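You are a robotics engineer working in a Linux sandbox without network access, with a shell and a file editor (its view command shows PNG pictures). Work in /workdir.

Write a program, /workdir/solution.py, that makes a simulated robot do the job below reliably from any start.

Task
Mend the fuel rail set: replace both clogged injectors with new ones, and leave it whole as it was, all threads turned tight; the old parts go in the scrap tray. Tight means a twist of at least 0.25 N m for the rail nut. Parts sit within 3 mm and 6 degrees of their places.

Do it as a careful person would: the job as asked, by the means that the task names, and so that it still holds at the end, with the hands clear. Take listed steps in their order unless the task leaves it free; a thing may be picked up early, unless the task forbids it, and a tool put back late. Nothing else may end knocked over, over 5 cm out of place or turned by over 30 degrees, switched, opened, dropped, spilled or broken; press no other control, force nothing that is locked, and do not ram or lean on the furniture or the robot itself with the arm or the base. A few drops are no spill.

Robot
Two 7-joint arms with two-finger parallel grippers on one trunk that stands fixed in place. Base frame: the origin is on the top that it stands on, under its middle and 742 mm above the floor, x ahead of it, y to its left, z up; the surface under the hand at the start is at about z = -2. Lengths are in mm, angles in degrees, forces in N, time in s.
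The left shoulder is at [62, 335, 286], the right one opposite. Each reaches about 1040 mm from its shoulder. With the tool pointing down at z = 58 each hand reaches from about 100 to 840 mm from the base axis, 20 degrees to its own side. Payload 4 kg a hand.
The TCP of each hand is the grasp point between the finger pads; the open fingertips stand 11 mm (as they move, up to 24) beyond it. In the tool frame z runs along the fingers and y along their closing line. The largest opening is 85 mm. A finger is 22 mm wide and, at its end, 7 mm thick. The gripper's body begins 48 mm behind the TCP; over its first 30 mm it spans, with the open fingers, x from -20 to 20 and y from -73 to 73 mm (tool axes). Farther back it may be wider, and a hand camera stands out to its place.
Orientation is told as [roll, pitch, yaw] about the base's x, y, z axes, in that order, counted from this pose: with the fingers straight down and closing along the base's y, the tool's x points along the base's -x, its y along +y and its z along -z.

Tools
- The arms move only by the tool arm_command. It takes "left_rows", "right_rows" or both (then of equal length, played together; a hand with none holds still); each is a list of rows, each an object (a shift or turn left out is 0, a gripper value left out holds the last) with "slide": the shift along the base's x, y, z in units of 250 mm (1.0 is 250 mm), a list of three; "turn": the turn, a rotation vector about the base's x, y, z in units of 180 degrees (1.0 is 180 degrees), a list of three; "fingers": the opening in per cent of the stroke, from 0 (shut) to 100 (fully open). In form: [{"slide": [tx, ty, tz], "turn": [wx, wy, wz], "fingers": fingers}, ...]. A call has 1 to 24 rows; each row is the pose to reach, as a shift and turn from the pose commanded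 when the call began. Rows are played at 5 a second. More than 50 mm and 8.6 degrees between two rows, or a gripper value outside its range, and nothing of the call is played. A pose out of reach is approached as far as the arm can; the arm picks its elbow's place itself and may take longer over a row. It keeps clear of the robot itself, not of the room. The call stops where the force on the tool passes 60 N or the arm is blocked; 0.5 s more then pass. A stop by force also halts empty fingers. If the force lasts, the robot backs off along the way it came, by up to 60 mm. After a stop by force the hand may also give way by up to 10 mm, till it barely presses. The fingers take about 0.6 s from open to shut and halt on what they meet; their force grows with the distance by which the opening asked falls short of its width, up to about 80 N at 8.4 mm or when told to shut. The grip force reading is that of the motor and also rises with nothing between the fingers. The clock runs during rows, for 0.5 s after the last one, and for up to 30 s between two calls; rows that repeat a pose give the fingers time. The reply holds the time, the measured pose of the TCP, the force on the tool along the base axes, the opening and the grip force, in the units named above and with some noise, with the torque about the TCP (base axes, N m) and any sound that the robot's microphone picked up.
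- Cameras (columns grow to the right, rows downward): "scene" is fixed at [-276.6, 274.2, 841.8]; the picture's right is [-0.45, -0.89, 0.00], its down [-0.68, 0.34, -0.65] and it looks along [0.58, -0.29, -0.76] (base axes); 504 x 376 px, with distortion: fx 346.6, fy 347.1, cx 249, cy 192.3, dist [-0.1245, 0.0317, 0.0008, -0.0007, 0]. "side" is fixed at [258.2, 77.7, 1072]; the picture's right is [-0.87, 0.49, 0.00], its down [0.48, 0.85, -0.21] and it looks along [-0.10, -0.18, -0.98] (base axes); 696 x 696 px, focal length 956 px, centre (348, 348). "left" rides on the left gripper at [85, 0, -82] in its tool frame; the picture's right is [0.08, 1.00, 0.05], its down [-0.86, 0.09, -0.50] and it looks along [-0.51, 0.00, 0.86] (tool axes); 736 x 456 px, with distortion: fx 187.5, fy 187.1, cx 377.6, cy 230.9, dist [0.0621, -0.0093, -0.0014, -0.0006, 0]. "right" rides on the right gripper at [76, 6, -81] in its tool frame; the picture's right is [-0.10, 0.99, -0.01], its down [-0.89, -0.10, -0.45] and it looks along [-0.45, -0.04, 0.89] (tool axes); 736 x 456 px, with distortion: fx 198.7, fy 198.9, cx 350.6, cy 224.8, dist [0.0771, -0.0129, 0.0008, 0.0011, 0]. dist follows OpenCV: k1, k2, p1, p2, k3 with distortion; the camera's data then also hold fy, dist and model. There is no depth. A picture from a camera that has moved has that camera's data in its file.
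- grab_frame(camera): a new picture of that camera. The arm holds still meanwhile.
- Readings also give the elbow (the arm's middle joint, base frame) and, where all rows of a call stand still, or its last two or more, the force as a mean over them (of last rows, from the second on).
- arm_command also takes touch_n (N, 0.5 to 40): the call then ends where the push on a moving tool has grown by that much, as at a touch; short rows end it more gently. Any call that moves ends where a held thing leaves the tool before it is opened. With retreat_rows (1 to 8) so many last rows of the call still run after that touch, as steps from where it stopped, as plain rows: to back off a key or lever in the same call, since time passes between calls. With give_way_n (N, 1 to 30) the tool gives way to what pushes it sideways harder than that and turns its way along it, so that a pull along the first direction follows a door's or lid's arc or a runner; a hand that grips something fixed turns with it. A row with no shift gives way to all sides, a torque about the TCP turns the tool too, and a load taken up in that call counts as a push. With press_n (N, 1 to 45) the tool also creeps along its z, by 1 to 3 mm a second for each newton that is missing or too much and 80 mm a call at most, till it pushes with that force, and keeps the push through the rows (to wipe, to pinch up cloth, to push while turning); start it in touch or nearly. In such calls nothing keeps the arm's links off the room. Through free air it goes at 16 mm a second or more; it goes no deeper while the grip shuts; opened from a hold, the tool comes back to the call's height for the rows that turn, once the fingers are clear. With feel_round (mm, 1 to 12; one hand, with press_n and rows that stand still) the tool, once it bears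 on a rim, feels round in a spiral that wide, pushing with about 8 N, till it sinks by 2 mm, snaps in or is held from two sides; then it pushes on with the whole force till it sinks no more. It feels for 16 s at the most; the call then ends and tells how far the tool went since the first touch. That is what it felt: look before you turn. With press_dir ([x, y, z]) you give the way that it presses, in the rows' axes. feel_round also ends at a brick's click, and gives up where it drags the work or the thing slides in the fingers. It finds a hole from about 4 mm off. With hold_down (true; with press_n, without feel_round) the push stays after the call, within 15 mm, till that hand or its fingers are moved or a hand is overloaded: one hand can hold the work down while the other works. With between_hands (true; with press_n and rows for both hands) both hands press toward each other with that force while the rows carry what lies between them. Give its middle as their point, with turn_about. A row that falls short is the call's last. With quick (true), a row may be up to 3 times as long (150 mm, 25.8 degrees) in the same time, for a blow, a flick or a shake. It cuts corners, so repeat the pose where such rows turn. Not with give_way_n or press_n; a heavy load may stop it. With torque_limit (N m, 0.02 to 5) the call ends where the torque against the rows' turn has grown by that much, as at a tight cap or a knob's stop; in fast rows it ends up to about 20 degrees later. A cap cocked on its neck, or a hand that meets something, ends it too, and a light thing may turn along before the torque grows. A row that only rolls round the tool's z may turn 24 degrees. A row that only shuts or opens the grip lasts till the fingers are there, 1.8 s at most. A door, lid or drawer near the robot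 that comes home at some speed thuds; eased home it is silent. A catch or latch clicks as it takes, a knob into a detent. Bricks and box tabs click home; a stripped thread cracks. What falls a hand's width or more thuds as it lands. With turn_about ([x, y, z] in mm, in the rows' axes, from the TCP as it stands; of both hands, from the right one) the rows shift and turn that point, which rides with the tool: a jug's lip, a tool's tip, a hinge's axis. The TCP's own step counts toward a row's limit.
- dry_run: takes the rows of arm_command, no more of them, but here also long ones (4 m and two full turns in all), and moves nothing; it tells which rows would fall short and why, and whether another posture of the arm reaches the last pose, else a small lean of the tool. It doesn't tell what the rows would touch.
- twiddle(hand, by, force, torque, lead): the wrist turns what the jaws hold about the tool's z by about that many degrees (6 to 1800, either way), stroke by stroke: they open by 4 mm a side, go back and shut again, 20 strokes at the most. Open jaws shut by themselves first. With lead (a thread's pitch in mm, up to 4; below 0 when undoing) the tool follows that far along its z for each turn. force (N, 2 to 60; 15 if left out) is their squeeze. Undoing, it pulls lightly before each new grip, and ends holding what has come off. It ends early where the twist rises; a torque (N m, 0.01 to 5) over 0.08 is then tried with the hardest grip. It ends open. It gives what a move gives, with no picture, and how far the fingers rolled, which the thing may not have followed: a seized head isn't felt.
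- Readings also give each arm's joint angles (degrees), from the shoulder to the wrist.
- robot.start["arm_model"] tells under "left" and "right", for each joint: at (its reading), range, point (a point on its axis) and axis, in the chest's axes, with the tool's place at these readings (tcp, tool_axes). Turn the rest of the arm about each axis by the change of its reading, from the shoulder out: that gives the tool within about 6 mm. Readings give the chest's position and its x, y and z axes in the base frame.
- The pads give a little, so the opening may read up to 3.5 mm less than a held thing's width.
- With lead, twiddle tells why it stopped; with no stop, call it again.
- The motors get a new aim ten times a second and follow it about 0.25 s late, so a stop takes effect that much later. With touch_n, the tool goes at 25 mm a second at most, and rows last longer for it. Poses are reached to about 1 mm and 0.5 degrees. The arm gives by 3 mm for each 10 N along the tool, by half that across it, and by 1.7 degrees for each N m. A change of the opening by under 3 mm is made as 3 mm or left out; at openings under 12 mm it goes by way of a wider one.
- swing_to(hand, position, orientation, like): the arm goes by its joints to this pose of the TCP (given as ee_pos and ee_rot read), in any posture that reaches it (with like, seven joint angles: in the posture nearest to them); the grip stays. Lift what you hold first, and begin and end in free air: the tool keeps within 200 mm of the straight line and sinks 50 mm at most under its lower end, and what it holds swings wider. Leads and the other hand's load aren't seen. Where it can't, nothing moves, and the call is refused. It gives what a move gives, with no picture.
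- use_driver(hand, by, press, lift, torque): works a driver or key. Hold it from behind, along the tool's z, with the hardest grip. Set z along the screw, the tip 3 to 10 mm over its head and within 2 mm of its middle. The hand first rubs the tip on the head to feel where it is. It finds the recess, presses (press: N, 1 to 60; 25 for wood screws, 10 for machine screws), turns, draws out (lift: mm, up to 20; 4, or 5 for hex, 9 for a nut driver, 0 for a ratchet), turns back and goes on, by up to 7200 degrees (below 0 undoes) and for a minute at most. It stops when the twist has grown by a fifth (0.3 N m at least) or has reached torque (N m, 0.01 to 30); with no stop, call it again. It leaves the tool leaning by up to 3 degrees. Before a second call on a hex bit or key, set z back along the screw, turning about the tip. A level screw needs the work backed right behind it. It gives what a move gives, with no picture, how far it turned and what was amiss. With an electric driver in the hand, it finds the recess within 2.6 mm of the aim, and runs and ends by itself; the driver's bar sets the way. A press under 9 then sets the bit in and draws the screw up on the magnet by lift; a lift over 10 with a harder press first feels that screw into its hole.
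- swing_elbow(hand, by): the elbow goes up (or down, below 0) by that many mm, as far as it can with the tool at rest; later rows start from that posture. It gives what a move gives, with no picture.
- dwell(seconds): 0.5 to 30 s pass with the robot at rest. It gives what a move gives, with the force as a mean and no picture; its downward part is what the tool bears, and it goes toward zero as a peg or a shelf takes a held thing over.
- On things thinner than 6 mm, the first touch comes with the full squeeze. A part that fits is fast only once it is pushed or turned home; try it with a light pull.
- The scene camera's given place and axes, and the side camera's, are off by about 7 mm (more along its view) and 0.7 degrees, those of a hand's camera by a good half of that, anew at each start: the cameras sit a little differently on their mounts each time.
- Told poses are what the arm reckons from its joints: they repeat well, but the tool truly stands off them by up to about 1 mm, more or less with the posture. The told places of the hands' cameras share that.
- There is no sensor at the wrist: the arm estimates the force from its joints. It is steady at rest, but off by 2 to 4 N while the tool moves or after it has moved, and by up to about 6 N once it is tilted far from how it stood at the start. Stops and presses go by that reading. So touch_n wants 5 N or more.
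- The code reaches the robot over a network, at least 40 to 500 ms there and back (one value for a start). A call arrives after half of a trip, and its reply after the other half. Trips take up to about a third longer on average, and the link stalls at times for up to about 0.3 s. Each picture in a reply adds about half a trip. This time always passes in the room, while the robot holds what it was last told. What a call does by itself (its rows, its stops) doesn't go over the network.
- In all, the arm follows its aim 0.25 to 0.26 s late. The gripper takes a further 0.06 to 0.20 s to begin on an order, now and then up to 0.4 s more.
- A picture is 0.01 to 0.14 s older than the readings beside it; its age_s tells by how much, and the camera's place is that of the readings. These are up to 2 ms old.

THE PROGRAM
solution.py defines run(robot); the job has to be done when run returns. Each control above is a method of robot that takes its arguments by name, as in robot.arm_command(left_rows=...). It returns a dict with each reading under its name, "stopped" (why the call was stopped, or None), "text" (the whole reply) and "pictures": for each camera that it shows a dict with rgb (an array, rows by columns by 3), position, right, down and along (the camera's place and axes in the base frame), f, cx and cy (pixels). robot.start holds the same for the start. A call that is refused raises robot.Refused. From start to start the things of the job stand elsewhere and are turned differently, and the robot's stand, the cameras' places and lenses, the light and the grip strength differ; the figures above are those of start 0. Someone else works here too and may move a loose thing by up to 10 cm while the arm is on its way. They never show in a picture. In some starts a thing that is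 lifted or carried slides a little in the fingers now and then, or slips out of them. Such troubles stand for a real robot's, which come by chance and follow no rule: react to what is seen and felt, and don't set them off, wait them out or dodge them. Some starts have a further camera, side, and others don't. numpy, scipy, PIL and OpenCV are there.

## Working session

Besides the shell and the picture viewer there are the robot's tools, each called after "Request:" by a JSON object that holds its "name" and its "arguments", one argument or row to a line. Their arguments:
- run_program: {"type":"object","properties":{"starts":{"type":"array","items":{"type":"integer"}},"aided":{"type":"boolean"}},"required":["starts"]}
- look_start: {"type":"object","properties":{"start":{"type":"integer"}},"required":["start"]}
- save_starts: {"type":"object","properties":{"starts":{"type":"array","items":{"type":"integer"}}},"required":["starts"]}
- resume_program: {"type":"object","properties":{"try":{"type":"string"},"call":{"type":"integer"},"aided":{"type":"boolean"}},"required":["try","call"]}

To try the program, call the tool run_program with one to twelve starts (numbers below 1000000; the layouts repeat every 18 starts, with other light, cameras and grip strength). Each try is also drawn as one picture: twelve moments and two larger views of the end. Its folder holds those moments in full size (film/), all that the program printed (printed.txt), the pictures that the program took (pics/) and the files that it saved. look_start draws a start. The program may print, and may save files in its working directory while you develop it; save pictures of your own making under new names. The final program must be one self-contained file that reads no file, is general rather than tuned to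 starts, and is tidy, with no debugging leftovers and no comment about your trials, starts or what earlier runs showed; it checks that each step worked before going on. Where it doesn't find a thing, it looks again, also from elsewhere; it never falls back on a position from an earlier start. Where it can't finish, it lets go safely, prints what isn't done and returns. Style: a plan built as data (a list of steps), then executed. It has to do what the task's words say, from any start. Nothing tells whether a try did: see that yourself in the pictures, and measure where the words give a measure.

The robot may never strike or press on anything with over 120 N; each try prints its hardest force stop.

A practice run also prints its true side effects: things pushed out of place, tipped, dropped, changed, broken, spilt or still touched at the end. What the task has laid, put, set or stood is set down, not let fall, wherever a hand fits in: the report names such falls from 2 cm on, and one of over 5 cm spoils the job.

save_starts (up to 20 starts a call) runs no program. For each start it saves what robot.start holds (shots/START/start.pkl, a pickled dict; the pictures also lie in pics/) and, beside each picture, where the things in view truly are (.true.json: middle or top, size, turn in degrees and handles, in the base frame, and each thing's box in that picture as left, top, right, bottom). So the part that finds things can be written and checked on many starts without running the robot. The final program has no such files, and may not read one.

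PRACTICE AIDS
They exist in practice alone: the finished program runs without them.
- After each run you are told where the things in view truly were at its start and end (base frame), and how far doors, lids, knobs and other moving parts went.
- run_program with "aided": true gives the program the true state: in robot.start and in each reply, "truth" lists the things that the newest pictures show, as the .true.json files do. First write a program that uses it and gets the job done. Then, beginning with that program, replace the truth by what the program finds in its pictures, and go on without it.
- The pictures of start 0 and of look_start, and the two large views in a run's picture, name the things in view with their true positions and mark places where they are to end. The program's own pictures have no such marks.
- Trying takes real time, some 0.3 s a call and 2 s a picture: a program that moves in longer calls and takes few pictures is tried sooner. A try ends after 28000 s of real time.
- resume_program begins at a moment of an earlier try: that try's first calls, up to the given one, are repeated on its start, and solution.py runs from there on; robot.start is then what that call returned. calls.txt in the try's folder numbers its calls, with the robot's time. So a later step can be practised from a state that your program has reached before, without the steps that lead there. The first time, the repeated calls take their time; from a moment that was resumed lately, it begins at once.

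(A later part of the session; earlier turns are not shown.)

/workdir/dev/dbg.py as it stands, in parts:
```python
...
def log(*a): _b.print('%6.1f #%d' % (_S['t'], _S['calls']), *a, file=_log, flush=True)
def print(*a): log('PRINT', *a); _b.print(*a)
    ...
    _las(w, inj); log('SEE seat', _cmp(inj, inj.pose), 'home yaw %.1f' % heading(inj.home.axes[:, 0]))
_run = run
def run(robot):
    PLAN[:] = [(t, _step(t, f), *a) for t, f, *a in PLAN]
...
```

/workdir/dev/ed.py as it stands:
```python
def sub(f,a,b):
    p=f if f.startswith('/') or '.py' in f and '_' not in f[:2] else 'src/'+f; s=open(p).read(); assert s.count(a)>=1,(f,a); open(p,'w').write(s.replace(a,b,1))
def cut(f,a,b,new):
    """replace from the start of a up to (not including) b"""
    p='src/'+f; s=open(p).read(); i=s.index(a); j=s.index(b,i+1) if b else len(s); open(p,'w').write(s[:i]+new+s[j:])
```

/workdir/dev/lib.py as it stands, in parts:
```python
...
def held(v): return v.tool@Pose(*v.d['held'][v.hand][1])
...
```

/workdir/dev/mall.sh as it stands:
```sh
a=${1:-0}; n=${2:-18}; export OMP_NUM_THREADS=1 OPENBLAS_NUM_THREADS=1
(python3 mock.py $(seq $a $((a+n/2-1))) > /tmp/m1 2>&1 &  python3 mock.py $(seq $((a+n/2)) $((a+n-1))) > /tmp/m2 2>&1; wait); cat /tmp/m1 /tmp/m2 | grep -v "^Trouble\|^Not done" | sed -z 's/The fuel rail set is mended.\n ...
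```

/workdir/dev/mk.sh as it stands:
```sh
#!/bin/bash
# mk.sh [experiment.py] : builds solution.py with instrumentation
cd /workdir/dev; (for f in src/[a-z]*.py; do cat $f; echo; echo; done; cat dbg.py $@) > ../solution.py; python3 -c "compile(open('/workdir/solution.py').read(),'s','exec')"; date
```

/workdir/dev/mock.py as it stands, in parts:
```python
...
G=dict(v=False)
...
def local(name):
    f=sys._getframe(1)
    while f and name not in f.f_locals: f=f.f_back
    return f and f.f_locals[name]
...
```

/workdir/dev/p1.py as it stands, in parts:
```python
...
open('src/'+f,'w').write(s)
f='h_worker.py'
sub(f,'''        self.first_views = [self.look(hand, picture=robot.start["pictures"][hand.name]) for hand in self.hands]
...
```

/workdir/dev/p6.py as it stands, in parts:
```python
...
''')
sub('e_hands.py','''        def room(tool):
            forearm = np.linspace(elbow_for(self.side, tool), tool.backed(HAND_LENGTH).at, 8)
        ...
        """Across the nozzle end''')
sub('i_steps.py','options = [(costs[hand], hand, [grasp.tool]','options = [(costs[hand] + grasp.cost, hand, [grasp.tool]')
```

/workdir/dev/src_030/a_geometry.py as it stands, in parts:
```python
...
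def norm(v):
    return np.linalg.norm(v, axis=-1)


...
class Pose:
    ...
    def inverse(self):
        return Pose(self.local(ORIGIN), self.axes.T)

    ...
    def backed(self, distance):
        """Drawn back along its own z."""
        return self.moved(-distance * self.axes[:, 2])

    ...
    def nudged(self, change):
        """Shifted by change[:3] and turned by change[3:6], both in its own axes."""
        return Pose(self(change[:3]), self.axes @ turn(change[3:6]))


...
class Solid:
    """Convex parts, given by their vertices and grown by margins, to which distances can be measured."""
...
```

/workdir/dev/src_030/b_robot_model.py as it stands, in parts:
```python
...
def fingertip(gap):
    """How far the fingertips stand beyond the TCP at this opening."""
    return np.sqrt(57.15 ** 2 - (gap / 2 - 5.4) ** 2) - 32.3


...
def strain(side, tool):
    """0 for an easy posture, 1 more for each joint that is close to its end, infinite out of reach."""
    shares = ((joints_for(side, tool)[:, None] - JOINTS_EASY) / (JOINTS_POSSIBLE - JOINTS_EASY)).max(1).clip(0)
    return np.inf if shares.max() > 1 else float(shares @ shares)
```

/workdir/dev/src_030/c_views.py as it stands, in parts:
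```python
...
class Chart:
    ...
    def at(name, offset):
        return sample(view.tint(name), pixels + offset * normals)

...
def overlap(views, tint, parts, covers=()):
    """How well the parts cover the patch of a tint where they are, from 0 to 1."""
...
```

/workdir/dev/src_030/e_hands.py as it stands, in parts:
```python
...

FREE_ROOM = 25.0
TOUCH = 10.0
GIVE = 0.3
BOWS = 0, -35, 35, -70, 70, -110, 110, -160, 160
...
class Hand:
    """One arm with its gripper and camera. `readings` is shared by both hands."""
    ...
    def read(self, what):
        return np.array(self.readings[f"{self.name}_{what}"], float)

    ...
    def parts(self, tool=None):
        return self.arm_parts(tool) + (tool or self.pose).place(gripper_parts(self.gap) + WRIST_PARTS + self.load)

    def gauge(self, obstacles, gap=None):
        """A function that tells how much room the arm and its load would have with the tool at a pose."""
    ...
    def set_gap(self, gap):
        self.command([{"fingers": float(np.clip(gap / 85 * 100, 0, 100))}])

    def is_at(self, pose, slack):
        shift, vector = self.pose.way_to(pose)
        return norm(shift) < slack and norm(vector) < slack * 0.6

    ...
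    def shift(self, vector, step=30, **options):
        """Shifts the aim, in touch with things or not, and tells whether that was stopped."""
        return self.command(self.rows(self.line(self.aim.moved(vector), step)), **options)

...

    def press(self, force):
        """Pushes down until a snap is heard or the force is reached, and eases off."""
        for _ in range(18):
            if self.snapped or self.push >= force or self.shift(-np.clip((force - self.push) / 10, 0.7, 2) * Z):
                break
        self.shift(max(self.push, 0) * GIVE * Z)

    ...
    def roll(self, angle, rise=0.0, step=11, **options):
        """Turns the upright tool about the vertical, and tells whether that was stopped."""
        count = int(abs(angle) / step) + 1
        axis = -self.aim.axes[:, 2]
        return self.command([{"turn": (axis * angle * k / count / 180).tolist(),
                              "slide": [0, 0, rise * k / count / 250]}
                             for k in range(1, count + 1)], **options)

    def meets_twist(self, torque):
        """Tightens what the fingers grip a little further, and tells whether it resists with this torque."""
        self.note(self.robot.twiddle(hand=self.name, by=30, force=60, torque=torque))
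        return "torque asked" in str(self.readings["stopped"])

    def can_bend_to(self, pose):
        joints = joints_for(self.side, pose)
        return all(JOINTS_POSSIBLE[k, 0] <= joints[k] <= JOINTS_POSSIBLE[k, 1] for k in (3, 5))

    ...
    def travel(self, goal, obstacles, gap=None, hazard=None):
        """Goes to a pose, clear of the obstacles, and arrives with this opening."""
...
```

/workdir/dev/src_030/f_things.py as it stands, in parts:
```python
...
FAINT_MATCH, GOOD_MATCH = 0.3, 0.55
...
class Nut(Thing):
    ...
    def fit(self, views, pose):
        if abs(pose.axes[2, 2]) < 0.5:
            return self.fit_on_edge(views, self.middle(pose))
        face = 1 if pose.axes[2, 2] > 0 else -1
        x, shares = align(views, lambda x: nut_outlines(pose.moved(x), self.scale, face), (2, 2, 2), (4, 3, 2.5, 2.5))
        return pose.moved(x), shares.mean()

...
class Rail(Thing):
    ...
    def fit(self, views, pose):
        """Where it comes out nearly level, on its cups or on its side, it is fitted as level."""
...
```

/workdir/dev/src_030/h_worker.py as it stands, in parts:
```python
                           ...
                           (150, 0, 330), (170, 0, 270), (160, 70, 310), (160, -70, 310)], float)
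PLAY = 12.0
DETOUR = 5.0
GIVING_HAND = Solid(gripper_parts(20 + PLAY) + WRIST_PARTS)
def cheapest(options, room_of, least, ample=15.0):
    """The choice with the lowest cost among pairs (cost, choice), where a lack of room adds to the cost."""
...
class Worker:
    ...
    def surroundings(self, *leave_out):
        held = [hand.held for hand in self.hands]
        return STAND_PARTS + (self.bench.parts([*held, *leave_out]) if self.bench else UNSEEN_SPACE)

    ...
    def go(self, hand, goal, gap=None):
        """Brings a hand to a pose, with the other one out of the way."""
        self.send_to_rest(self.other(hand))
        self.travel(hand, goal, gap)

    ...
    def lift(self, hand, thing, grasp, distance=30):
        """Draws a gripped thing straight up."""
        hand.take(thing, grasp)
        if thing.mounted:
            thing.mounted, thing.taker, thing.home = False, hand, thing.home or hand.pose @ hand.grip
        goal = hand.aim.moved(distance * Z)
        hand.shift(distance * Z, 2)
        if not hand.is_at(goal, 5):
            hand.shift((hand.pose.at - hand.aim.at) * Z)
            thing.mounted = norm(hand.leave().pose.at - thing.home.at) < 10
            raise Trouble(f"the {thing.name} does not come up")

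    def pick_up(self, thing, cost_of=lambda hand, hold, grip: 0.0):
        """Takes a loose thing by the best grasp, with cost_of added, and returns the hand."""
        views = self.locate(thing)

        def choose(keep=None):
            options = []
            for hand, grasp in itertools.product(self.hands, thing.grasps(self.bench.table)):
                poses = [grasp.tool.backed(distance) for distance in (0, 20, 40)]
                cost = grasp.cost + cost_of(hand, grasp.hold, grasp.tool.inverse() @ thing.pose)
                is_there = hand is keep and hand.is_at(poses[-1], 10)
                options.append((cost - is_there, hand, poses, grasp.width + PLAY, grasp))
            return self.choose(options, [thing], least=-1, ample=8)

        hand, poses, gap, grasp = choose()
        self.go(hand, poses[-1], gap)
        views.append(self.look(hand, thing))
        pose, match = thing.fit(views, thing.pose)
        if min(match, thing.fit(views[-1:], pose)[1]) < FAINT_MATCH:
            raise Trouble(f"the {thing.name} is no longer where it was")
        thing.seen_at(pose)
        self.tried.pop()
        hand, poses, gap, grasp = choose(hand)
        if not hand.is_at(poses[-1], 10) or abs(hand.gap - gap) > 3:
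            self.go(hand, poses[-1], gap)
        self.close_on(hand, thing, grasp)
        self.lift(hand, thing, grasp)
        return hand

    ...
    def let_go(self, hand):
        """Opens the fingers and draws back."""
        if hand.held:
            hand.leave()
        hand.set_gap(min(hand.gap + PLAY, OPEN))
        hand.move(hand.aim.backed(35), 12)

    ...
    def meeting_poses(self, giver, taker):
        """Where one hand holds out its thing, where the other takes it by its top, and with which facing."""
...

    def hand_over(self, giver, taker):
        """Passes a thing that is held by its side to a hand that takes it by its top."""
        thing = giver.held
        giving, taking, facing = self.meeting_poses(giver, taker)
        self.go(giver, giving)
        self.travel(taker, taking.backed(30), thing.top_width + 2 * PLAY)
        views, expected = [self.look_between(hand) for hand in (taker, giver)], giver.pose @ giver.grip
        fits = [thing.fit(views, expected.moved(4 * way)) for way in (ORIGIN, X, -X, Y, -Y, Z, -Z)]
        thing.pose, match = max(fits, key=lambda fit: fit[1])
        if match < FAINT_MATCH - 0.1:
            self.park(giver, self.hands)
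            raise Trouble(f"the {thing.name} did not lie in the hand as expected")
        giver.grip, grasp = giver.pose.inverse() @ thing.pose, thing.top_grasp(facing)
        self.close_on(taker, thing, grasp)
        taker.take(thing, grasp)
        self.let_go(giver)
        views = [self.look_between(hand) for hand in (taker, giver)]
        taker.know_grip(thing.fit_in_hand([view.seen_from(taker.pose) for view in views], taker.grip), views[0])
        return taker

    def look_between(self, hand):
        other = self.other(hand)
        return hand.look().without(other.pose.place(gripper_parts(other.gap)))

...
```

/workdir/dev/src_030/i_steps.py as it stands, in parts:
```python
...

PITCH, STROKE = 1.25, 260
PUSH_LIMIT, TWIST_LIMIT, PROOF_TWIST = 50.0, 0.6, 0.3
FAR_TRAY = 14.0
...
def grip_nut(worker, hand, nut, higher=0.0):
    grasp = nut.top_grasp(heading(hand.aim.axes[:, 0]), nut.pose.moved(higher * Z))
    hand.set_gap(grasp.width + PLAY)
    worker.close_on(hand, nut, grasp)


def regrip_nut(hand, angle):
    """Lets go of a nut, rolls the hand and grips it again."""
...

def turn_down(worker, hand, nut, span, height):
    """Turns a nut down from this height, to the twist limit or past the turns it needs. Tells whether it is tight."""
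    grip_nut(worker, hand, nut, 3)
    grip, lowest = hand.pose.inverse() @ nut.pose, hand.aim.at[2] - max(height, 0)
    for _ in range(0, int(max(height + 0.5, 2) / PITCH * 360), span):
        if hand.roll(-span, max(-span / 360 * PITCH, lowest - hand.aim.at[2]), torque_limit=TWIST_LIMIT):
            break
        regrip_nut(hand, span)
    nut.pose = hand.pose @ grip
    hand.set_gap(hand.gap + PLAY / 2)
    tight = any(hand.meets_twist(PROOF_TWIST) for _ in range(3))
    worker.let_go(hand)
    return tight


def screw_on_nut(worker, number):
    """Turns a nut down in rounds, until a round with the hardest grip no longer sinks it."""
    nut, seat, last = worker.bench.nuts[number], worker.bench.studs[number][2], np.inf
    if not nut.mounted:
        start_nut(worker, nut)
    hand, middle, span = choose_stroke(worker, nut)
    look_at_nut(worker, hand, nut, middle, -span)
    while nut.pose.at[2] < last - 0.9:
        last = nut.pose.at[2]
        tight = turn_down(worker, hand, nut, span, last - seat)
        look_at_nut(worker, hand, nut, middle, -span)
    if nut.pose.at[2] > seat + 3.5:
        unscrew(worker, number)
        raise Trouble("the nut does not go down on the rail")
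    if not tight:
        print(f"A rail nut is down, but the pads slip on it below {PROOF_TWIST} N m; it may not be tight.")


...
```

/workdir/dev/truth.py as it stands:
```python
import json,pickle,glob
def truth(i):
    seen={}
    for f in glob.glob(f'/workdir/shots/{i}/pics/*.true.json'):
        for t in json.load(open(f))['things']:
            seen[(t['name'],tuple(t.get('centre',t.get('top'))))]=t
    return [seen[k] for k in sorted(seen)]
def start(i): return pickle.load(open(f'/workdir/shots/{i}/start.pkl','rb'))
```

View /workdir/v/a.jpg

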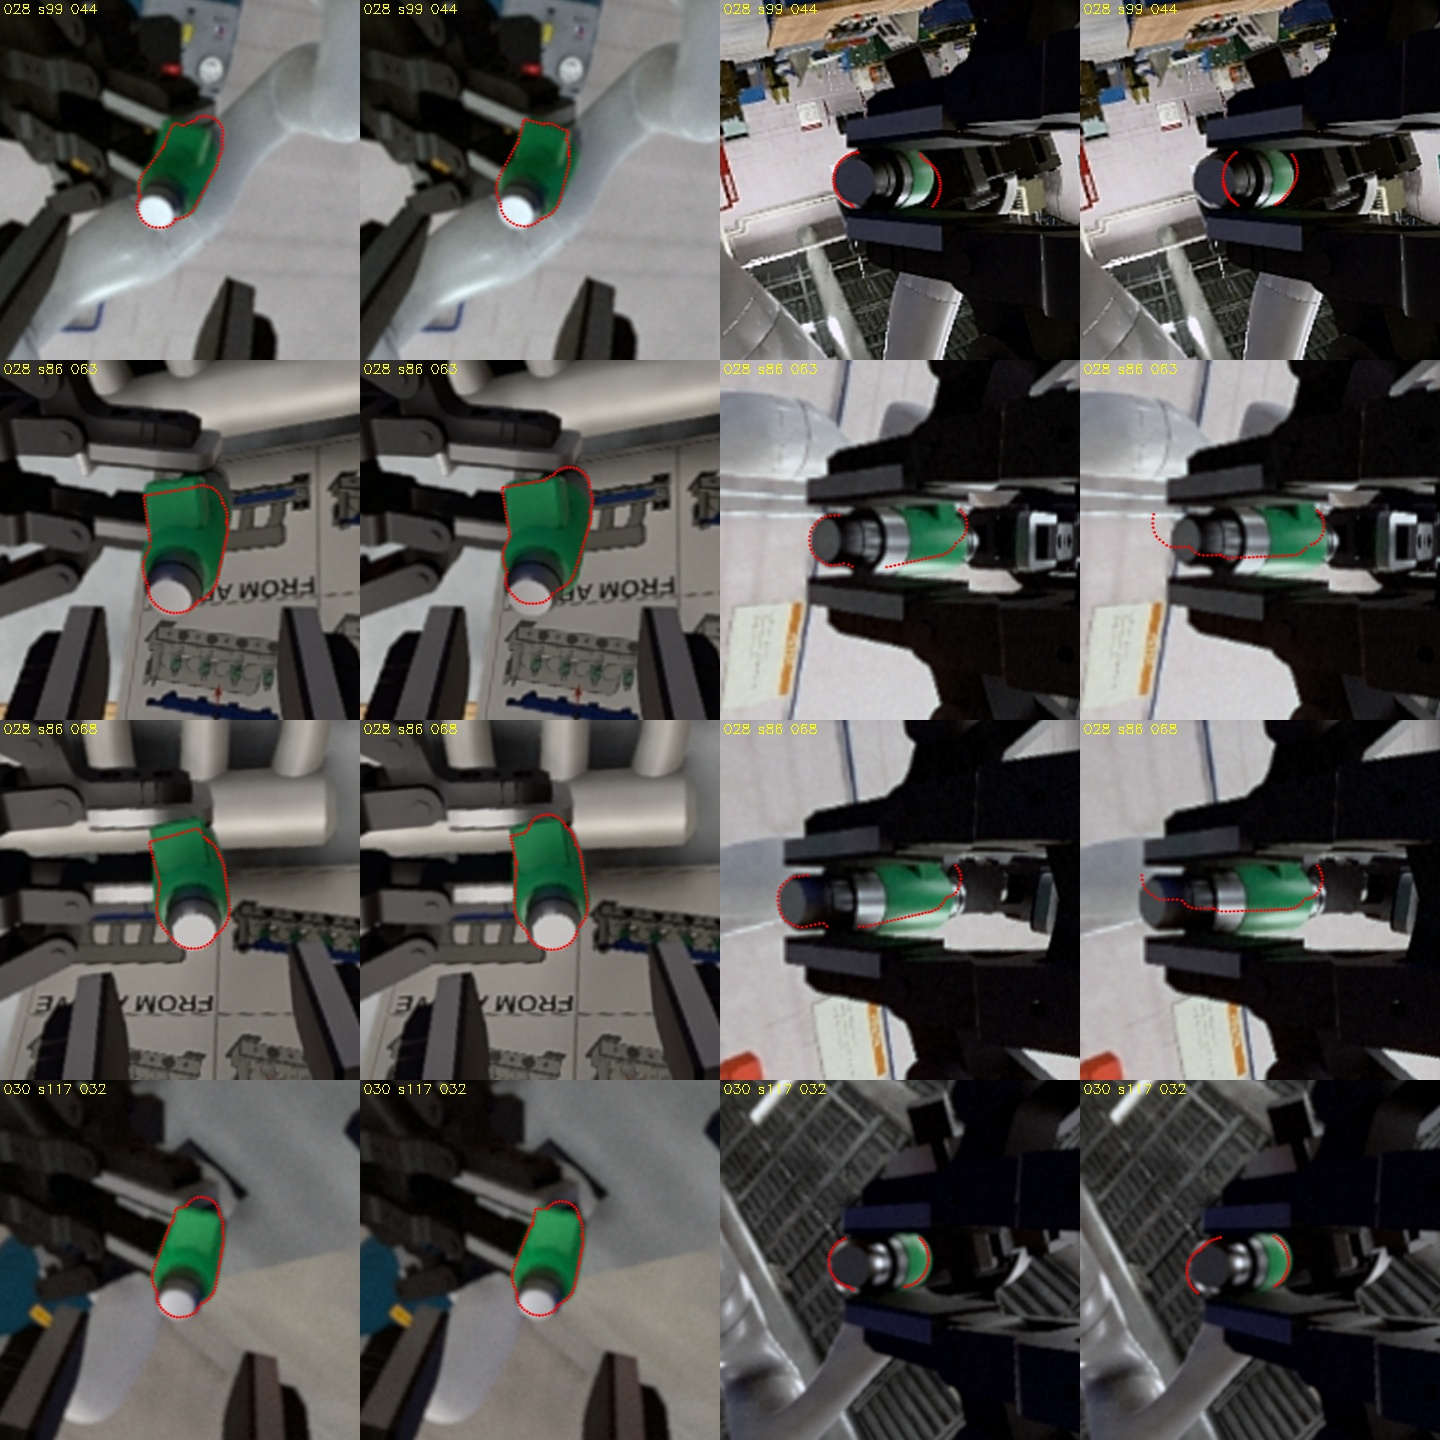

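```bash
cd /workdir/dev; cat > p7.py <<'E'
from ed import *
# twist probe
cut('e_hands.py','    def meets_twist','    def can_bend_to','''    def twist_met(self, angle, limit):
        """Turns what lies between the fingers with the hardest grip, lets go, and tells the twist that this freed."""
        self.set_gap(0)
        self.roll(angle, torque_limit=limit)
        twist = self.read("wrist_torque")[2]
        self.set_gap(self.gap + PLAY / 2)
        return twist - self.read("wrist_torque")[2]

''')
sub('h_worker.py','PLAY = 12.0\n','')
sub('e_hands.py','FREE_ROOM = 25.0\n','FREE_ROOM = 25.0\nPLAY = 12.0\n')
sub('e_hands.py','self.shift(max(self.push, 0) * GIVE * Z)','self.ease_off()')
sub('e_hands.py','    def press(self, force):','''    def ease_off(self):
        """Stops pushing down or pulling up."""
        self.shift((self.pose.at - self.aim.at) * Z)

    def press(self, force):''')
sub('h_worker.py','hand.shift((hand.pose.at - hand.aim.at) * Z)','hand.ease_off()')
sub('i_steps.py','PITCH, STROKE = 1.25, 260','PITCH, STROKE, SHORT_STROKE = 1.25, 260, 19')
sub('i_steps.py','50.0, 0.6, 0.3','50.0, 0.6, 0.28')
cut('i_steps.py','    for _ in range(0, int(max(height + 0.5, 2)','def screw_on_nut','''    for _ in range(0, int(max(height + 0.5, 2) / PITCH * 360), span):
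        tight = hand.roll(-span, max(-span / 360 * PITCH, lowest - hand.aim.at[2]), torque_limit=TWIST_LIMIT)
        if tight:
            break
        regrip_nut(hand, span)
    else:
        tight = any(abs(hand.twist_met(-SHORT_STROKE, TWIST_LIMIT)) >= PROOF_TWIST for _ in range(span // SHORT_STROKE))
    nut.pose = hand.pose @ grip
    worker.let_go(hand)
    return tight


''')
# narrow play
sub('h_worker.py','''                is_there = hand is keep and hand.is_at(poses[-1], 10)
                options.append((cost - is_there, hand, poses, grasp.width + PLAY, grasp))
''','''                cost -= hand is keep and hand.is_at(poses[-1], 10)
                options += [(cost + extra, hand, poses, grasp.width + play, grasp)
                            for play, extra in ((PLAY, 0), (PLAY / 2, 4))]
''')
sub('h_worker.py','abs(hand.gap - gap) > 3:\n            self.go(hand, poses[-1], gap)','abs(hand.gap - gap) > 3:\n            self.go(hand, poses[-1], gap)')
# hand-over
cut('h_worker.py','    def hand_over','        if match < FAINT_MATCH - 0.1','''    def see_held_out(self, giver, taker, taking):
        """Fits a thing that may have slid in one hand. The other looks from two sides and ends ready to take it."""
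        thing, gap, views = giver.held, giver.held.top_width + 2 * PLAY, []
        asides = [taking.nudged((0, 0, 0, *change)).backed(distance) for distance in (40, 80)
                  for change in (70 * Z, -70 * Z, -35 * Y, 35 * X, -35 * X)]
        room = taker.gauge(Solid(self.surroundings() + giver.parts()), gap)
        for pose in cheapest([(strain(taker.side, pose), pose) for pose in asides], room, 10), taking.backed(30):
            self.travel(taker, pose, gap)
            views.append(self.look_between(taker))
        views.append(self.look_between(giver))
        tips, expected = giver.pose.backed(4 - fingertip(giver.gap)), giver.pose @ giver.grip
        slid = [tips.nudged((aside, 0, sunk, 0, tilt, 0)) @ tips.inverse() @ expected
                for aside, sunk, tilt in itertools.product((-4, 0, 4), (-3, 1, 5, 9), range(-24, 25, 8))]
        slid.sort(key=lambda pose: -thing.overlap(views, pose))
        return max((thing.fit(views, pose) for pose in [expected] + slid[:8]), key=lambda fit: fit[1])

    def hand_over(self, giver, taker):
        """Passes a thing that is held by its side to a hand that takes it by its top."""
        thing = giver.held
        giving, taking, facing = self.meeting_poses(giver, taker)
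        self.go(giver, giving)
        thing.pose, match = self.see_held_out(giver, taker, taking)
''')
E
python3 p7.py; awk 'length>120{print FILENAME": "FNR}' src/*.py; sed -i "s/    def twiddle.*//" mock.py; cat mock_extra.py; grep -n "loaded" ../runs/0*/printed.txt | tail -3; bash mall.sh 0 36
```

```text
_se=Hand.search
def search(s,*a):
    t=time.time(); r=_se(s,*a); G['r'].notes.append('S%s/%.0fs'%(r and len(r),time.time()-t)); return r
Hand.search=search
_rf=reach_for
def reach_for(w,t,c):
    h,g=_rf(w,t,c)
    if t.name=='injector': G['r'].notes.append('P%s%d/%d'%(h.name[0],h.reach_to(t.pose.at),round(angle_between(g.tool.axes[:,2],-Z))))
    return h,g
../runs/033_start95/printed.txt:1:loaded -0.03(22.7) 0.06(23.0) 0.10(23.0) 0.23(23.0) 0.36(22.7) 0.18(22.4) 0.01(22.7) 0.07(23.0) 0.15(23.0) 0.30(23.0) 63.0
../runs/033_start95/printed.txt:6:loaded 0.12(23.0) 0.26(22.7) -0.06(22.7) 0.11(23.0) 0.47(22.7) 0.13(22.7) 0.12(23.0) 0.15(22.4) 0.17(23.0) 0.31(22.7) -0.06(22.7) 0.21(23.0) 62.0
0 Traceback (most recent call last):
  File "/workdir/dev/mock.py", line 93, in <module>
    r=R(i); G.update(i=i,log=[],r=r); t=time.time(); print(i,end=' ',flush=True); run(r); print('      sim %.0f cpu %.0f'%(r.t,time.time()-t),*r.notes,flush=True)
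                                                                                  ~~~^^^
  File "/workdir/dev/src/i_steps.py", line 345, in run
    if not carry_out(worker, *step):
           ~~~~~~~~~^^^^^^^^^^^^^^^
  File "/workdir/dev/src/i_steps.py", line 333, in carry_out
    step(worker, *arguments)
    ~~~~^^^^^^^^^^^^^^^^^^^^
  File "/workdir/dev/src/i_steps.py", line 238, in fit_new_injector
    snap_in(worker, worker.fetch(injector))
                    ~~~~~~~~~~~~^^^^^^^^^^
  File "/workdir/dev/src/h_worker.py", line 222, in fetch
    return self.hand_over(hand, self.other(hand))
           ~~~~~~~~~~~~~~^^^^^^^^^^^^^^^^^^^^^^^^
  File "/workdir/dev/src/h_worker.py", line 316, in hand_over
    thing.pose, match = self.see_held_out(giver, taker, taking)
                        ~~~~~~~~~~~~~~~~~^^^^^^^^^^^^^^^^^^^^^^
  File "/workdir/dev/src/h_worker.py", line 301, in see_held_out
    for pose in cheapest([(strain(taker.side, pose), pose) for pose in asides], room, 10), taking.backed(30):
                ~~~~~~~~^^^^^^^^^^^^^^^^^^^^^^^^^^^^^^^^^^^^^^^^^^^^^^^^^^^^^^^^^^^^^^^^^
  File "/workdir/dev/mock.py", line 84, in cheapest
    G['log'].append('%s %s c%.1f r%.0f %s'%(f.f_code.co_name,b[0].name[0] if isinstance(b[0],Hand) else '',c,room_of(b),b[-1].hold if isinstance(b[-1],Grasp) else ''))
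                                                                                        ~^^^
TypeError: 'Pose' object is not subscriptable
18 Traceback (most recent call last):
  File "/workdir/dev/mock.py", line 93, in <module>
    r=R(i); G.update(i=i,log=[],r=r); t=time.time(); print(i,end=' ',flush=True); run(r); print('      sim %.0f cpu %.0f'%(r.t,time.time()-t),*r.notes,flush=True)
                                                                                  ~~~^^^
  File "/workdir/dev/src/i_steps.py", line 345, in run
    if not carry_out(worker, *step):
           ~~~~~~~~~^^^^^^^^^^^^^^^
  File "/workdir/dev/src/i_steps.py", line 333, in carry_out
    step(worker, *arguments)
    ~~~~^^^^^^^^^^^^^^^^^^^^
  File "/workdir/dev/src/i_steps.py", line 238, in fit_new_injector
    snap_in(worker, worker.fetch(injector))
                    ~~~~~~~~~~~~^^^^^^^^^^
  File "/workdir/dev/src/h_worker.py", line 222, in fetch
    return self.hand_over(hand, self.other(hand))
           ~~~~~~~~~~~~~~^^^^^^^^^^^^^^^^^^^^^^^^
  File "/workdir/dev/src/h_worker.py", line 316, in hand_over
    thing.pose, match = self.see_held_out(giver, taker, taking)
                        ~~~~~~~~~~~~~~~~~^^^^^^^^^^^^^^^^^^^^^^
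  File "/workdir/dev/src/h_worker.py", line 301, in see_held_out
    for pose in cheapest([(strain(taker.side, pose), pose) for pose in asides], room, 10), taking.backed(30):
                ~~~~~~~~^^^^^^^^^^^^^^^^^^^^^^^^^^^^^^^^^^^^^^^^^^^^^^^^^^^^^^^^^^^^^^^^^
  File "/workdir/dev/mock.py", line 84, in cheapest
    G['log'].append('%s %s c%.1f r%.0f %s'%(f.f_code.co_name,b[0].name[0] if isinstance(b[0],Hand) else '',c,room_of(b),b[-1].hold if isinstance(b[-1],Grasp) else ''))
                                                                                        ~^^^
TypeError: 'Pose' object is not subscriptable
```

```bash
cd /workdir/dev; python3 - <<'E'
from ed import *
sub('mock.py',"    G['log'].append(","    if isinstance(b,Pose): G['r'].notes.append('A%d'%[o[1] for o in options].index(b)); return b\n    G['log'].append(")
E
(bash mall.sh 0 36 > /tmp/mall.txt 2>&1 &) ; for r in ../runs/030_start*; do echo -n "$(basename $r): "; grep "roll<turn_down" $r/log.txt | grep "torque grew" | sed 's/.*#\([0-9]*\) .* T \([-0-9.]*\) .*row \([0-9]*\).*/#\1 T\2 row\3/' | tr '\n' ';'; echo; done
cat > e25.py <<'E'
def run(robot):
    st = dict(robot.start); name = min(('left', 'right'), key=lambda n: st[n + '_finger_gap'] + st[n + '_ee_pos'][2])
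    robot.start['pictures'] = robot.grab_frame(camera=name)['pictures']; h = Hand(robot, name, st)
    def yaw():
        T = [t for t in robot.grab_frame(camera=name).get('truth', []) if t['name'] == 'rail nut']
        return min(T, key=lambda t: norm(h.pose.at - t['centre']))['yaw'] if T else None
    def tz(): return h.read('wrist_torque')[2]
    a = tz(); _b.print('grip', h.read('grip_force'), yaw()); h.set_gap(h.gap + 6); _b.print('left over %.2f' % (a - tz()), yaw())
    for angle in (2, 3, 4, 5, 6, 7, 8, 10, 12):
        t = h.twist_met(-angle, 3); _b.print(angle, '%.2f' % t, yaw())
        if t > 0.8: break
E
./mk.sh e25.py
```

```text
030_start100: #443 T-0.47 row8;#463 T-0.48 row3;#547 T-0.1 row7;#567 T-0.1 row2;
030_start101: 
030_start102: #546 T-0.39 row15;#565 T-0.52 row3;#658 T-0.66 row13;#678 T-0.55 row3;
030_start103: #597 T-0.46 row7;#617 T-0.76 row3;#704 T-0.59 row7;#723 T-0.39 row2;
030_start104: #632 T-0.08 row3;
030_start109: #673 T-0.16 row3;#857 T-0.17 row6;
030_start117: #487 T-0.39 row6;#506 T-0.45 row3;#599 T-0.51 row6;#618 T-0.04 row2;
030_start95: 
030_start96: #434 T-0.67 row16;#454 T-0.71 row2;#539 T-0.46 row16;#558 T-0.19 row2;
030_start97: #521 T-0.26 row15;#540 T-0.57 row2;#635 T-0.47 row16;#655 T-0.6 row2;
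030_start98: #537 T-0.24 row12;#556 T-0.24 row2;#651 T-0.48 row13;#670 T-0.23 row2;
030_start99: #706 T-0.41 row5;#726 T-0.45 row3;#819 T-0.38 row6;#838 T-0.62 row2;
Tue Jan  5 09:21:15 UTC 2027
```

Request:
{"name": "resume_program", "arguments": {
  "try": "030_start103",
  "call": 617,
  "aided": true
}}

```text
start 103: the program ran to its end; ended at 1261 s after 8 calls; force stops 0; side effects: the hand isn't clear of inj rail; picture: runs/034_start103/film.png
truly, at the start (base frame, mm): fuel rail middle [272.0, 64.0, 115.0], turned -93.0 degrees; port injector middle [272.0, 169.0, 71.0], turned -93.0 degrees; port injector middle [323.0, 132.0, 28.0], turned 129.0 degrees; port injector middle [265.0, 30.0, 71.0], turned -93.0 degrees; port injector middle [363.0, 241.0, 6.0], turned 141.0 degrees; rail nut middle [280.0, 217.0, 133.0], turned -170.0 degrees; rail nut middle [264.0, -88.0, 131.0], turned -93.0 degrees; clogged injector middle [269.0, 99.0, 71.0], turned -93.0 degrees; clogged injector middle [262.0, -40.0, 71.0], turned -93.0 degrees; scrap tray inside top [236.0, -234.0, 1.0], turned 88.0 degrees; leaflet middle [540.0, 55.0, 127.0], turned -102.0 degrees; scrap tray middle [236.0, -234.0, 16.0], turned -92.0 degrees
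truly, at the end (base frame, mm): fuel rail middle [272.0, 65.0, 115.0], turned -93.0 degrees; port injector middle [272.0, 169.0, 71.0], turned -93.0 degrees; port injector middle [269.0, 99.0, 71.0], turned -92.0 degrees; port injector middle [265.0, 30.0, 71.0], turned -93.0 degrees; port injector middle [262.0, -40.0, 71.0], turned -94.0 degrees; rail nut middle [280.0, 217.0, 131.0], turned 75.0 degrees; rail nut middle [445.0, -249.0, 4.0], turned -79.0 degrees; clogged injector middle [230.0, -185.0, 10.0], turned 116.0 degrees; clogged injector middle [240.0, -251.0, 12.0], turned -52.0 degrees; scrap tray inside top [235.0, -232.0, 1.0], turned 88.0 degrees; leaflet middle [540.0, 55.0, 127.0], turned -102.0 degrees
grip 89.1 75.0
left over -0.85 75.0
2 0.89 75.0
```

```bash
cd /workdir/dev; cat /tmp/m1 /tmp/m2 | head -20 | cut -c1-200; pkill -f "mock.py"; cat > p8.py <<'E'
from ed import *
sub('e_hands.py','def twist_met(self, angle, limit):','def twist_met(self, angle):')
sub('e_hands.py','self.roll(angle, torque_limit=limit)','self.roll(angle)')
cut('i_steps.py','def turn_down','def screw_on_nut','''def turn_down(worker, hand, nut, span, height):
    """Turns a nut down from this height, to the twist limit or past the turns it needs."""
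    grip_nut(worker, hand, nut, 3)
    grip, lowest = hand.pose.inverse() @ nut.pose, hand.aim.at[2] - max(height, 0)
    for _ in range(0, int(max(height + 0.5, 2) / PITCH * 360), span):
        if hand.roll(-span, max(-span / 360 * PITCH, lowest - hand.aim.at[2]), torque_limit=TWIST_LIMIT):
            break
        regrip_nut(hand, span)
    nut.pose = hand.pose @ grip
    worker.let_go(hand)


def prove_tight(worker, hand, nut, span):
    """Tightens a nut in short strokes, and tells whether one of them met the twist that proves it tight."""
    grip_nut(worker, hand, nut, 3)
    strokes = [2, 4, 8] + [SHORT_STROKE] * (span // SHORT_STROKE - 1)
    tight = any(hand.twist_met(-angle) >= PROOF_TWIST for angle in strokes)
    worker.let_go(hand)
    return tight


''')
sub('i_steps.py','        tight = turn_down(','        turn_down(')
sub('i_steps.py','    if not tight:\n        print','    if not prove_tight(worker, hand, nut, span):\n        print')
sub('i_steps.py','until a round with the hardest grip no longer sinks it."""','until a round with the hardest grip no longer sinks it, and measures its twist."""')
E
python3 p8.py; awk 'length>120{print FILENAME": "FNR}' src/*.py
python3 - <<'E'
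from ed import *
sub('dbg.py','_run = run\n','''_tm = Hand.twist_met
def twist_met(h, a):
    t = _tm(h, a); log('TWIST', a, '%.2f' % t); return t
Hand.twist_met = twist_met
_run = run
''')
E
bash mall.sh 0 36
```

```text
0 Traceback (most recent call last):
  File "/workdir/dev/mock.py", line 94, in <module>
    r=R(i); G.update(i=i,log=[],r=r); t=time.time(); print(i,end=' ',flush=True); run(r); print('      sim %.0f cpu %.0f'%(r.t,time.time()-t),*r.notes,flush=True)
                                                                                  ~~~^^^
  File "/workdir/dev/src/i_steps.py", line 345, in run
    if not carry_out(worker, *step):
           ~~~~~~~~~^^^^^^^^^^^^^^^
  File "/workdir/dev/src/i_steps.py", line 333, in carry_out
    step(worker, *arguments)
    ~~~~^^^^^^^^^^^^^^^^^^^^
  File "/workdir/dev/src/i_steps.py", line 296, in screw_on_nut
    tight = turn_down(worker, hand, nut, span, last - seat)
  File "/workdir/dev/src/i_steps.py", line 281, in turn_down
    tight = any(abs(hand.twist_met(-SHORT_STROKE, TWIST_LIMIT)) >= PROOF_TWIST for _ in range(span // SHORT_STROKE))
  File "/workdir/dev/src/i_steps.py", line 281, in <genexpr>
    tight = any(abs(hand.twist_met(-SHORT_STROKE, TWIST_LIMIT)) >= PROOF_TWIST for _ in range(span // SHORT_STROKE))
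                    ~~~~~~~~~~~~~~^^^^^^^^^^^^^^^^^^^^^^^^^^^^
  File "/workdir/dev/src/e_hands.py", line 248, in twist_met
    self.set_gap(0)
    ~~~~~~~~~~~~^^^
0 Traceback (most recent call last):
  File "/workdir/dev/mock.py", line 94, in <module>
    r=R(i); G.update(i=i,log=[],r=r); t=time.time(); print(i,end=' ',flush=True); run(r); print('      sim %.0f cpu %.0f'%(r.t,time.time()-t),*r.notes,flush=True)
                                                                                  ~~~^^^
  File "/workdir/dev/src/i_steps.py", line 350, in run
    if not carry_out(worker, *step):
           ~~~~~~~~~^^^^^^^^^^^^^^^
  File "/workdir/dev/src/i_steps.py", line 338, in carry_out
    step(worker, *arguments)
    ~~~~^^^^^^^^^^^^^^^^^^^^
  File "/workdir/dev/src/i_steps.py", line 306, in screw_on_nut
    if not prove_tight(worker, hand, nut, span):
           ~~~~~~~~~~~^^^^^^^^^^^^^^^^^^^^^^^^^
  File "/workdir/dev/src/i_steps.py", line 287, in prove_tight
    tight = any(hand.twist_met(-angle) >= PROOF_TWIST for angle in strokes)
  File "/workdir/dev/src/i_steps.py", line 287, in <genexpr>
    tight = any(hand.twist_met(-angle) >= PROOF_TWIST for angle in strokes)
                ~~~~~~~~~~~~~~^^^^^^^^
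  File "/workdir/dev/src/e_hands.py", line 248, in twist_met
    self.set_gap(0)
    ~~~~~~~~~~~~^^^
  File "/workdir/dev/src/e_hands.py", line 171, in set_gap
    self.command([{"fingers": float(np.clip(gap / 85 * 100, 0, 100))}])
    ~~~~~~~~~~~~^^^^^^^^^^^^^^^^^^^^^^^^^^^^^^^^^^^^^^^^^^^^^^^^^^^^^^^
  File "/workdir/dev/src/e_hands.py", line 164, in command
    self.note(self.robot.arm_command(**{f"{self.name}_rows": rows}, **options), aim)
              ~~~~~~~~~~~~~~~~~~~~~~^^^^^^^^^^^^^^^^^^^^^^^^^^^^^^^^^^^^^^^^^^
  File "/workdir/dev/mock.py", line 27, in arm_command
    if 'fingers' in r: s.r[n+'_finger_gap']=r['fingers']*.85 or local('width') or local('grasp').width; s.t+=.6
                                                                                  ^^^^^^^^^^^^^^^^^^^^
AttributeError: 'NoneType' object has no attribute 'width'
18 Traceback (most recent call last):
  File "/workdir/dev/mock.py", line 94, in <module>
    r=R(i); G.update(i=i,log=[],r=r); t=time.time(); print(i,end=' ',flush=True); run(r); print('      sim %.0f cpu %.0f'%(r.t,time.time()-t),*r.notes,flush=True)
                                                                                  ~~~^^^
  File "/workdir/dev/src/i_steps.py", line 350, in run
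    if not carry_out(worker, *step):
           ~~~~~~~~~^^^^^^^^^^^^^^^
  File "/workdir/dev/src/i_steps.py", line 338, in carry_out
    step(worker, *arguments)
    ~~~~^^^^^^^^^^^^^^^^^^^^
  File "/workdir/dev/src/i_steps.py", line 306, in screw_on_nut
    if not prove_tight(worker, hand, nut, span):
           ~~~~~~~~~~~^^^^^^^^^^^^^^^^^^^^^^^^^
  File "/workdir/dev/src/i_steps.py", line 287, in prove_tight
    tight = any(hand.twist_met(-angle) >= PROOF_TWIST for angle in strokes)
  File "/workdir/dev/src/i_steps.py", line 287, in <genexpr>
    tight = any(hand.twist_met(-angle) >= PROOF_TWIST for angle in strokes)
                ~~~~~~~~~~~~~~^^^^^^^^
  File "/workdir/dev/src/e_hands.py", line 248, in twist_met
    self.set_gap(0)
    ~~~~~~~~~~~~^^^
  File "/workdir/dev/src/e_hands.py", line 171, in set_gap
    self.command([{"fingers": float(np.clip(gap / 85 * 100, 0, 100))}])
    ~~~~~~~~~~~~^^^^^^^^^^^^^^^^^^^^^^^^^^^^^^^^^^^^^^^^^^^^^^^^^^^^^^^
  File "/workdir/dev/src/e_hands.py", line 164, in command
    self.note(self.robot.arm_command(**{f"{self.name}_rows": rows}, **options), aim)
              ~~~~~~~~~~~~~~~~~~~~~~^^^^^^^^^^^^^^^^^^^^^^^^^^^^^^^^^^^^^^^^^^
  File "/workdir/dev/mock.py", line 27, in arm_command
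    if 'fingers' in r: s.r[n+'_finger_gap']=r['fingers']*.85 or local('width') or local('grasp').width; s.t+=.6
                                                                                  ^^^^^^^^^^^^^^^^^^^^
AttributeError: 'NoneType' object has no attribute 'width'
```

```bash
cd /workdir/dev; grep -n "prove_tight" src/i_steps.py; python3 - <<'E'
from ed import *
s=open('mock.py').read()
if "local('strokes')" not in s: sub('mock.py',"or local('width') or local('grasp').width","or local('width') or (23 if local('strokes') else local('grasp').width)")
E
grep -q twist_met mock_extra.py || cat >> mock_extra.py <<'E'
_tm=Hand.twist_met
Hand.twist_met=lambda s,a:(_tm(s,a),-a/20)[1]
E
bash mall.sh 0 36 | tail -45
```

```text
283:def prove_tight(worker, hand, nut, span):
306:    if not prove_tight(worker, hand, nut, span):
0 ok sim 1177 cpu 31 Pl427/0 Tl40 S33/0s Pr281/0 Tr40 S68/4s S45/1s r:side r25 A0 r:side r4 A0
1 ok sim 1162 cpu 25 Pl204/9 Tl40 Pl322/0 Tl40 l:side r14 A0 S21/0s r:side r4 A0
2 ok sim 1141 cpu 25 ELBOW ELBOW ELBOW Pl343/0 Tl40 Pl389/0 Tl40 l:side r8 A0 l:side r20 A1 S26/0s
3 ok sim 1147 cpu 25 Pl242/0 Tl40 Pl364/0 Tl40 l:side r26 A0 r:side r22 A9 S27/0s
4 ok sim 1191 cpu 26 Pl218/0 Tl40 Pl404/0 Tl40 r:side r22 A1 r:side r5 A0 S24/0s S20/0s
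5 ok sim 1183 cpu 26 Pl262/0 Tl40 Pl404/0 Tl40 S36/0s r:side r31 A0 l:side r9 A1
6 ok sim 1173 cpu 26 Pl251/0 Tl52 Pl306/0 Tl40 S33/0s r:side r6 A1 r:side r26 A1
7 ok sim 1254 cpu 29 Pl265/0 Tl40 Pl384/0 Tl40 S30/0s r:awkward r13 l:side r18 A0 S39/0s r:side r32 A0
8 ok sim 1174 cpu 26 Pr318/0 Tr40 Pr280/0 Tr40 r:side r3 A0 r:side r55 A0
9 ok sim 1225 cpu 28 ELBOW ELBOW ELBOW Pl218/9 Tl40 Pl304/0 Tl40 S32/0s r:awkward r21 l:side r9 A0 l:side r28 A1 S31/0s
10 ok sim 1176 cpu 26 Pr289/0 Tr40 Pr237/0 Tr40 l:side r14 A1 r:side r9 A1
11 ok sim 1149 cpu 25 Pl339/0 Tl40 Pr283/0 Tr52 r:side r30 A1 l:side r6 A0
12 ok sim 1172 cpu 26 Pl335/0 Tl40 Pr351/0 Tr40 r:side r34 A0 S35/0s r:side r25 A1
13 ok sim 1141 cpu 22 Pl315/0 Tl40 S40/0s Pl423/0 Tl40 S32/0s r:side r11 A0
14 ok sim 1162 cpu 26 Pr364/0 Tr52 Pr328/0 Tr52 S44/0s S37/0s r:side r1 S22/0s A3 r:side r6 A1 S23/0s S23/0s
15 ok sim 1163 cpu 26 Pr392/0 Tr52 Pr305/0 Tr40 r:side r31 A0 r:side r36 A0
16 ok sim 1153 cpu 25 Pl259/0 Tl40 Pr430/0 Tr40 l:side r7 A1 r:side r4 S21/0s A1
17 ok sim 1206 cpu 26 Pl393/0 Tl40 S35/0s Pr222/0 Tr40 l:side r3 A0 r:side r24 A0 S31/0s S30/0s
18 ok sim 1146 cpu 25 Pl362/0 Tl40 Pl427/0 Tl40 S33/0s r:side r5 A1 r:side r29 A1
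19 ok sim 1152 cpu 25 Pl260/0 Tl40 Pl385/0 Tl40 l:side r15 A0 l:side r42 A0
20 ok sim 1172 cpu 25 ELBOW ELBOW ELBOW Pl305/0 Tl40 Pl343/0 Tl40 l:side r7 A0 l:side r21 A1
21 ok sim 1179 cpu 26 Pl242/0 Tl40 Pr380/0 Tr40 r:side r8 A1 S34/0s r:side r4 A1
22 ok sim 1184 cpu 27 Pl278/0 Tl40 Pl340/0 Tl40 r:side r17 A1 S39/1s r:side r10 A0 S24/0s S28/0s
23 ok sim 1153 cpu 25 Pl262/0 Tl40 Pl351/0 Tl40 l:side r41 A0 S35/0s r:side r24 A1
24 ok sim 1181 cpu 26 S20/0s S14/0s Pl306/0 Tl52 Pr370/0 Tr40 r:side r16 A0 l:side r40 A4 S12/0s
25 ok sim 1185 cpu 26 Pl265/0 Tl40 Pl323/0 Tl40 S19/0s r:side r9 A0 r:side r21 A0
26 ok sim 1150 cpu 26 Pr364/0 Tr40 Pr318/0 Tr40 l:side r-0 A0 r:side r23 A1
27 ok sim 1163 cpu 25 ELBOW ELBOW ELBOW Pl218/9 Tl40 Pl304/0 Tl40 l:side r38 A0 S37/0s r:side r25 S26/0s A1 S24/0s
28 ok sim 1157 cpu 26 Pr346/0 Tr40 Pr237/0 Tr40 r:side r18 A1 l:side r5 A1
29 ok sim 1158 cpu 26 Pl339/0 Tl40 Pr334/0 Tr52 S31/0s S7/0s r:side r22 S38/0s A1 r:side r44 A1
30 ok sim 1183 cpu 26 Pl295/0 Tl40 Pr351/0 Tr40 S29/0s r:side r15 A1 r:side r4 A0
31 ok sim 1162 cpu 25 Pl315/0 Tl40 S40/0s Pl423/0 Tl40 S36/0s r:side r28 A5 S12/0s S25/0s r:side r-0 A0
32 ok sim 1207 cpu 52 Pr364/0 Tr52 Pr306/0 Tr52 SNone/5s SNone/5s S55/2s SNone/5s S59/5s S28/0s r:awkward r14 S48/1s r:side r13 A0 l:side r6 A7 S23/0s S23/0s
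33 ok sim 1151 cpu 25 Pr392/0 Tr52 Pr343/0 Tr40 r:side r32 A0 r:side r6 A1
34 ok sim 1167 cpu 26 Pl259/0 Tl40 Pr358/0 Tr40 l:side r23 A0 S36/0s r:side r4 A1
35 ok sim 1208 cpu 26 Pl328/0 Tl40 S35/0s Pr325/0 Tr40 S27/0s l:side r31 A0 r:side r32 A1
```

```bash
cd /workdir/dev; ./mk.sh; cat sumr.py
```

```text
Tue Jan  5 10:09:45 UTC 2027
import sys,glob,re
for p in sys.argv[1:]:
  for f in sorted(glob.glob(f'/workdir/runs/{p}*/log.txt')):
    L=open(f).read().split('\n'); steps=[]; 
    for l in L:
        if ' STEP ' in l: steps.append([l.split(' STEP ')[1],[]])
        elif steps: steps[-1][1].append(l)
    out=[]
    for t,ls in steps:
        if t.startswith('fit'): out.append('I(p%d,ins%d,f%d)'%(sum('set_gap<close_on<pick_up' in l for l in ls),sum('view' in l and 'look_at_seat' in l for l in ls),sum('fit_in_hand' in l for l in ls)))
        if t.startswith('screw'):
            r=[l for l in ls if 'roll<turn_down' in l]
            T=[float(re.search(r' T (\S+)',l)[1]) for l in r]; st=['stopped' in l for l in r]
            out.append('N(%d st%d T%s)'%(len(r),sum(st),','.join('%.2f%s'%(a,'*'*b) for a,b in list(zip(T,st))[-4:])))
    print(f.split('/')[-2][-8:],*out)
```

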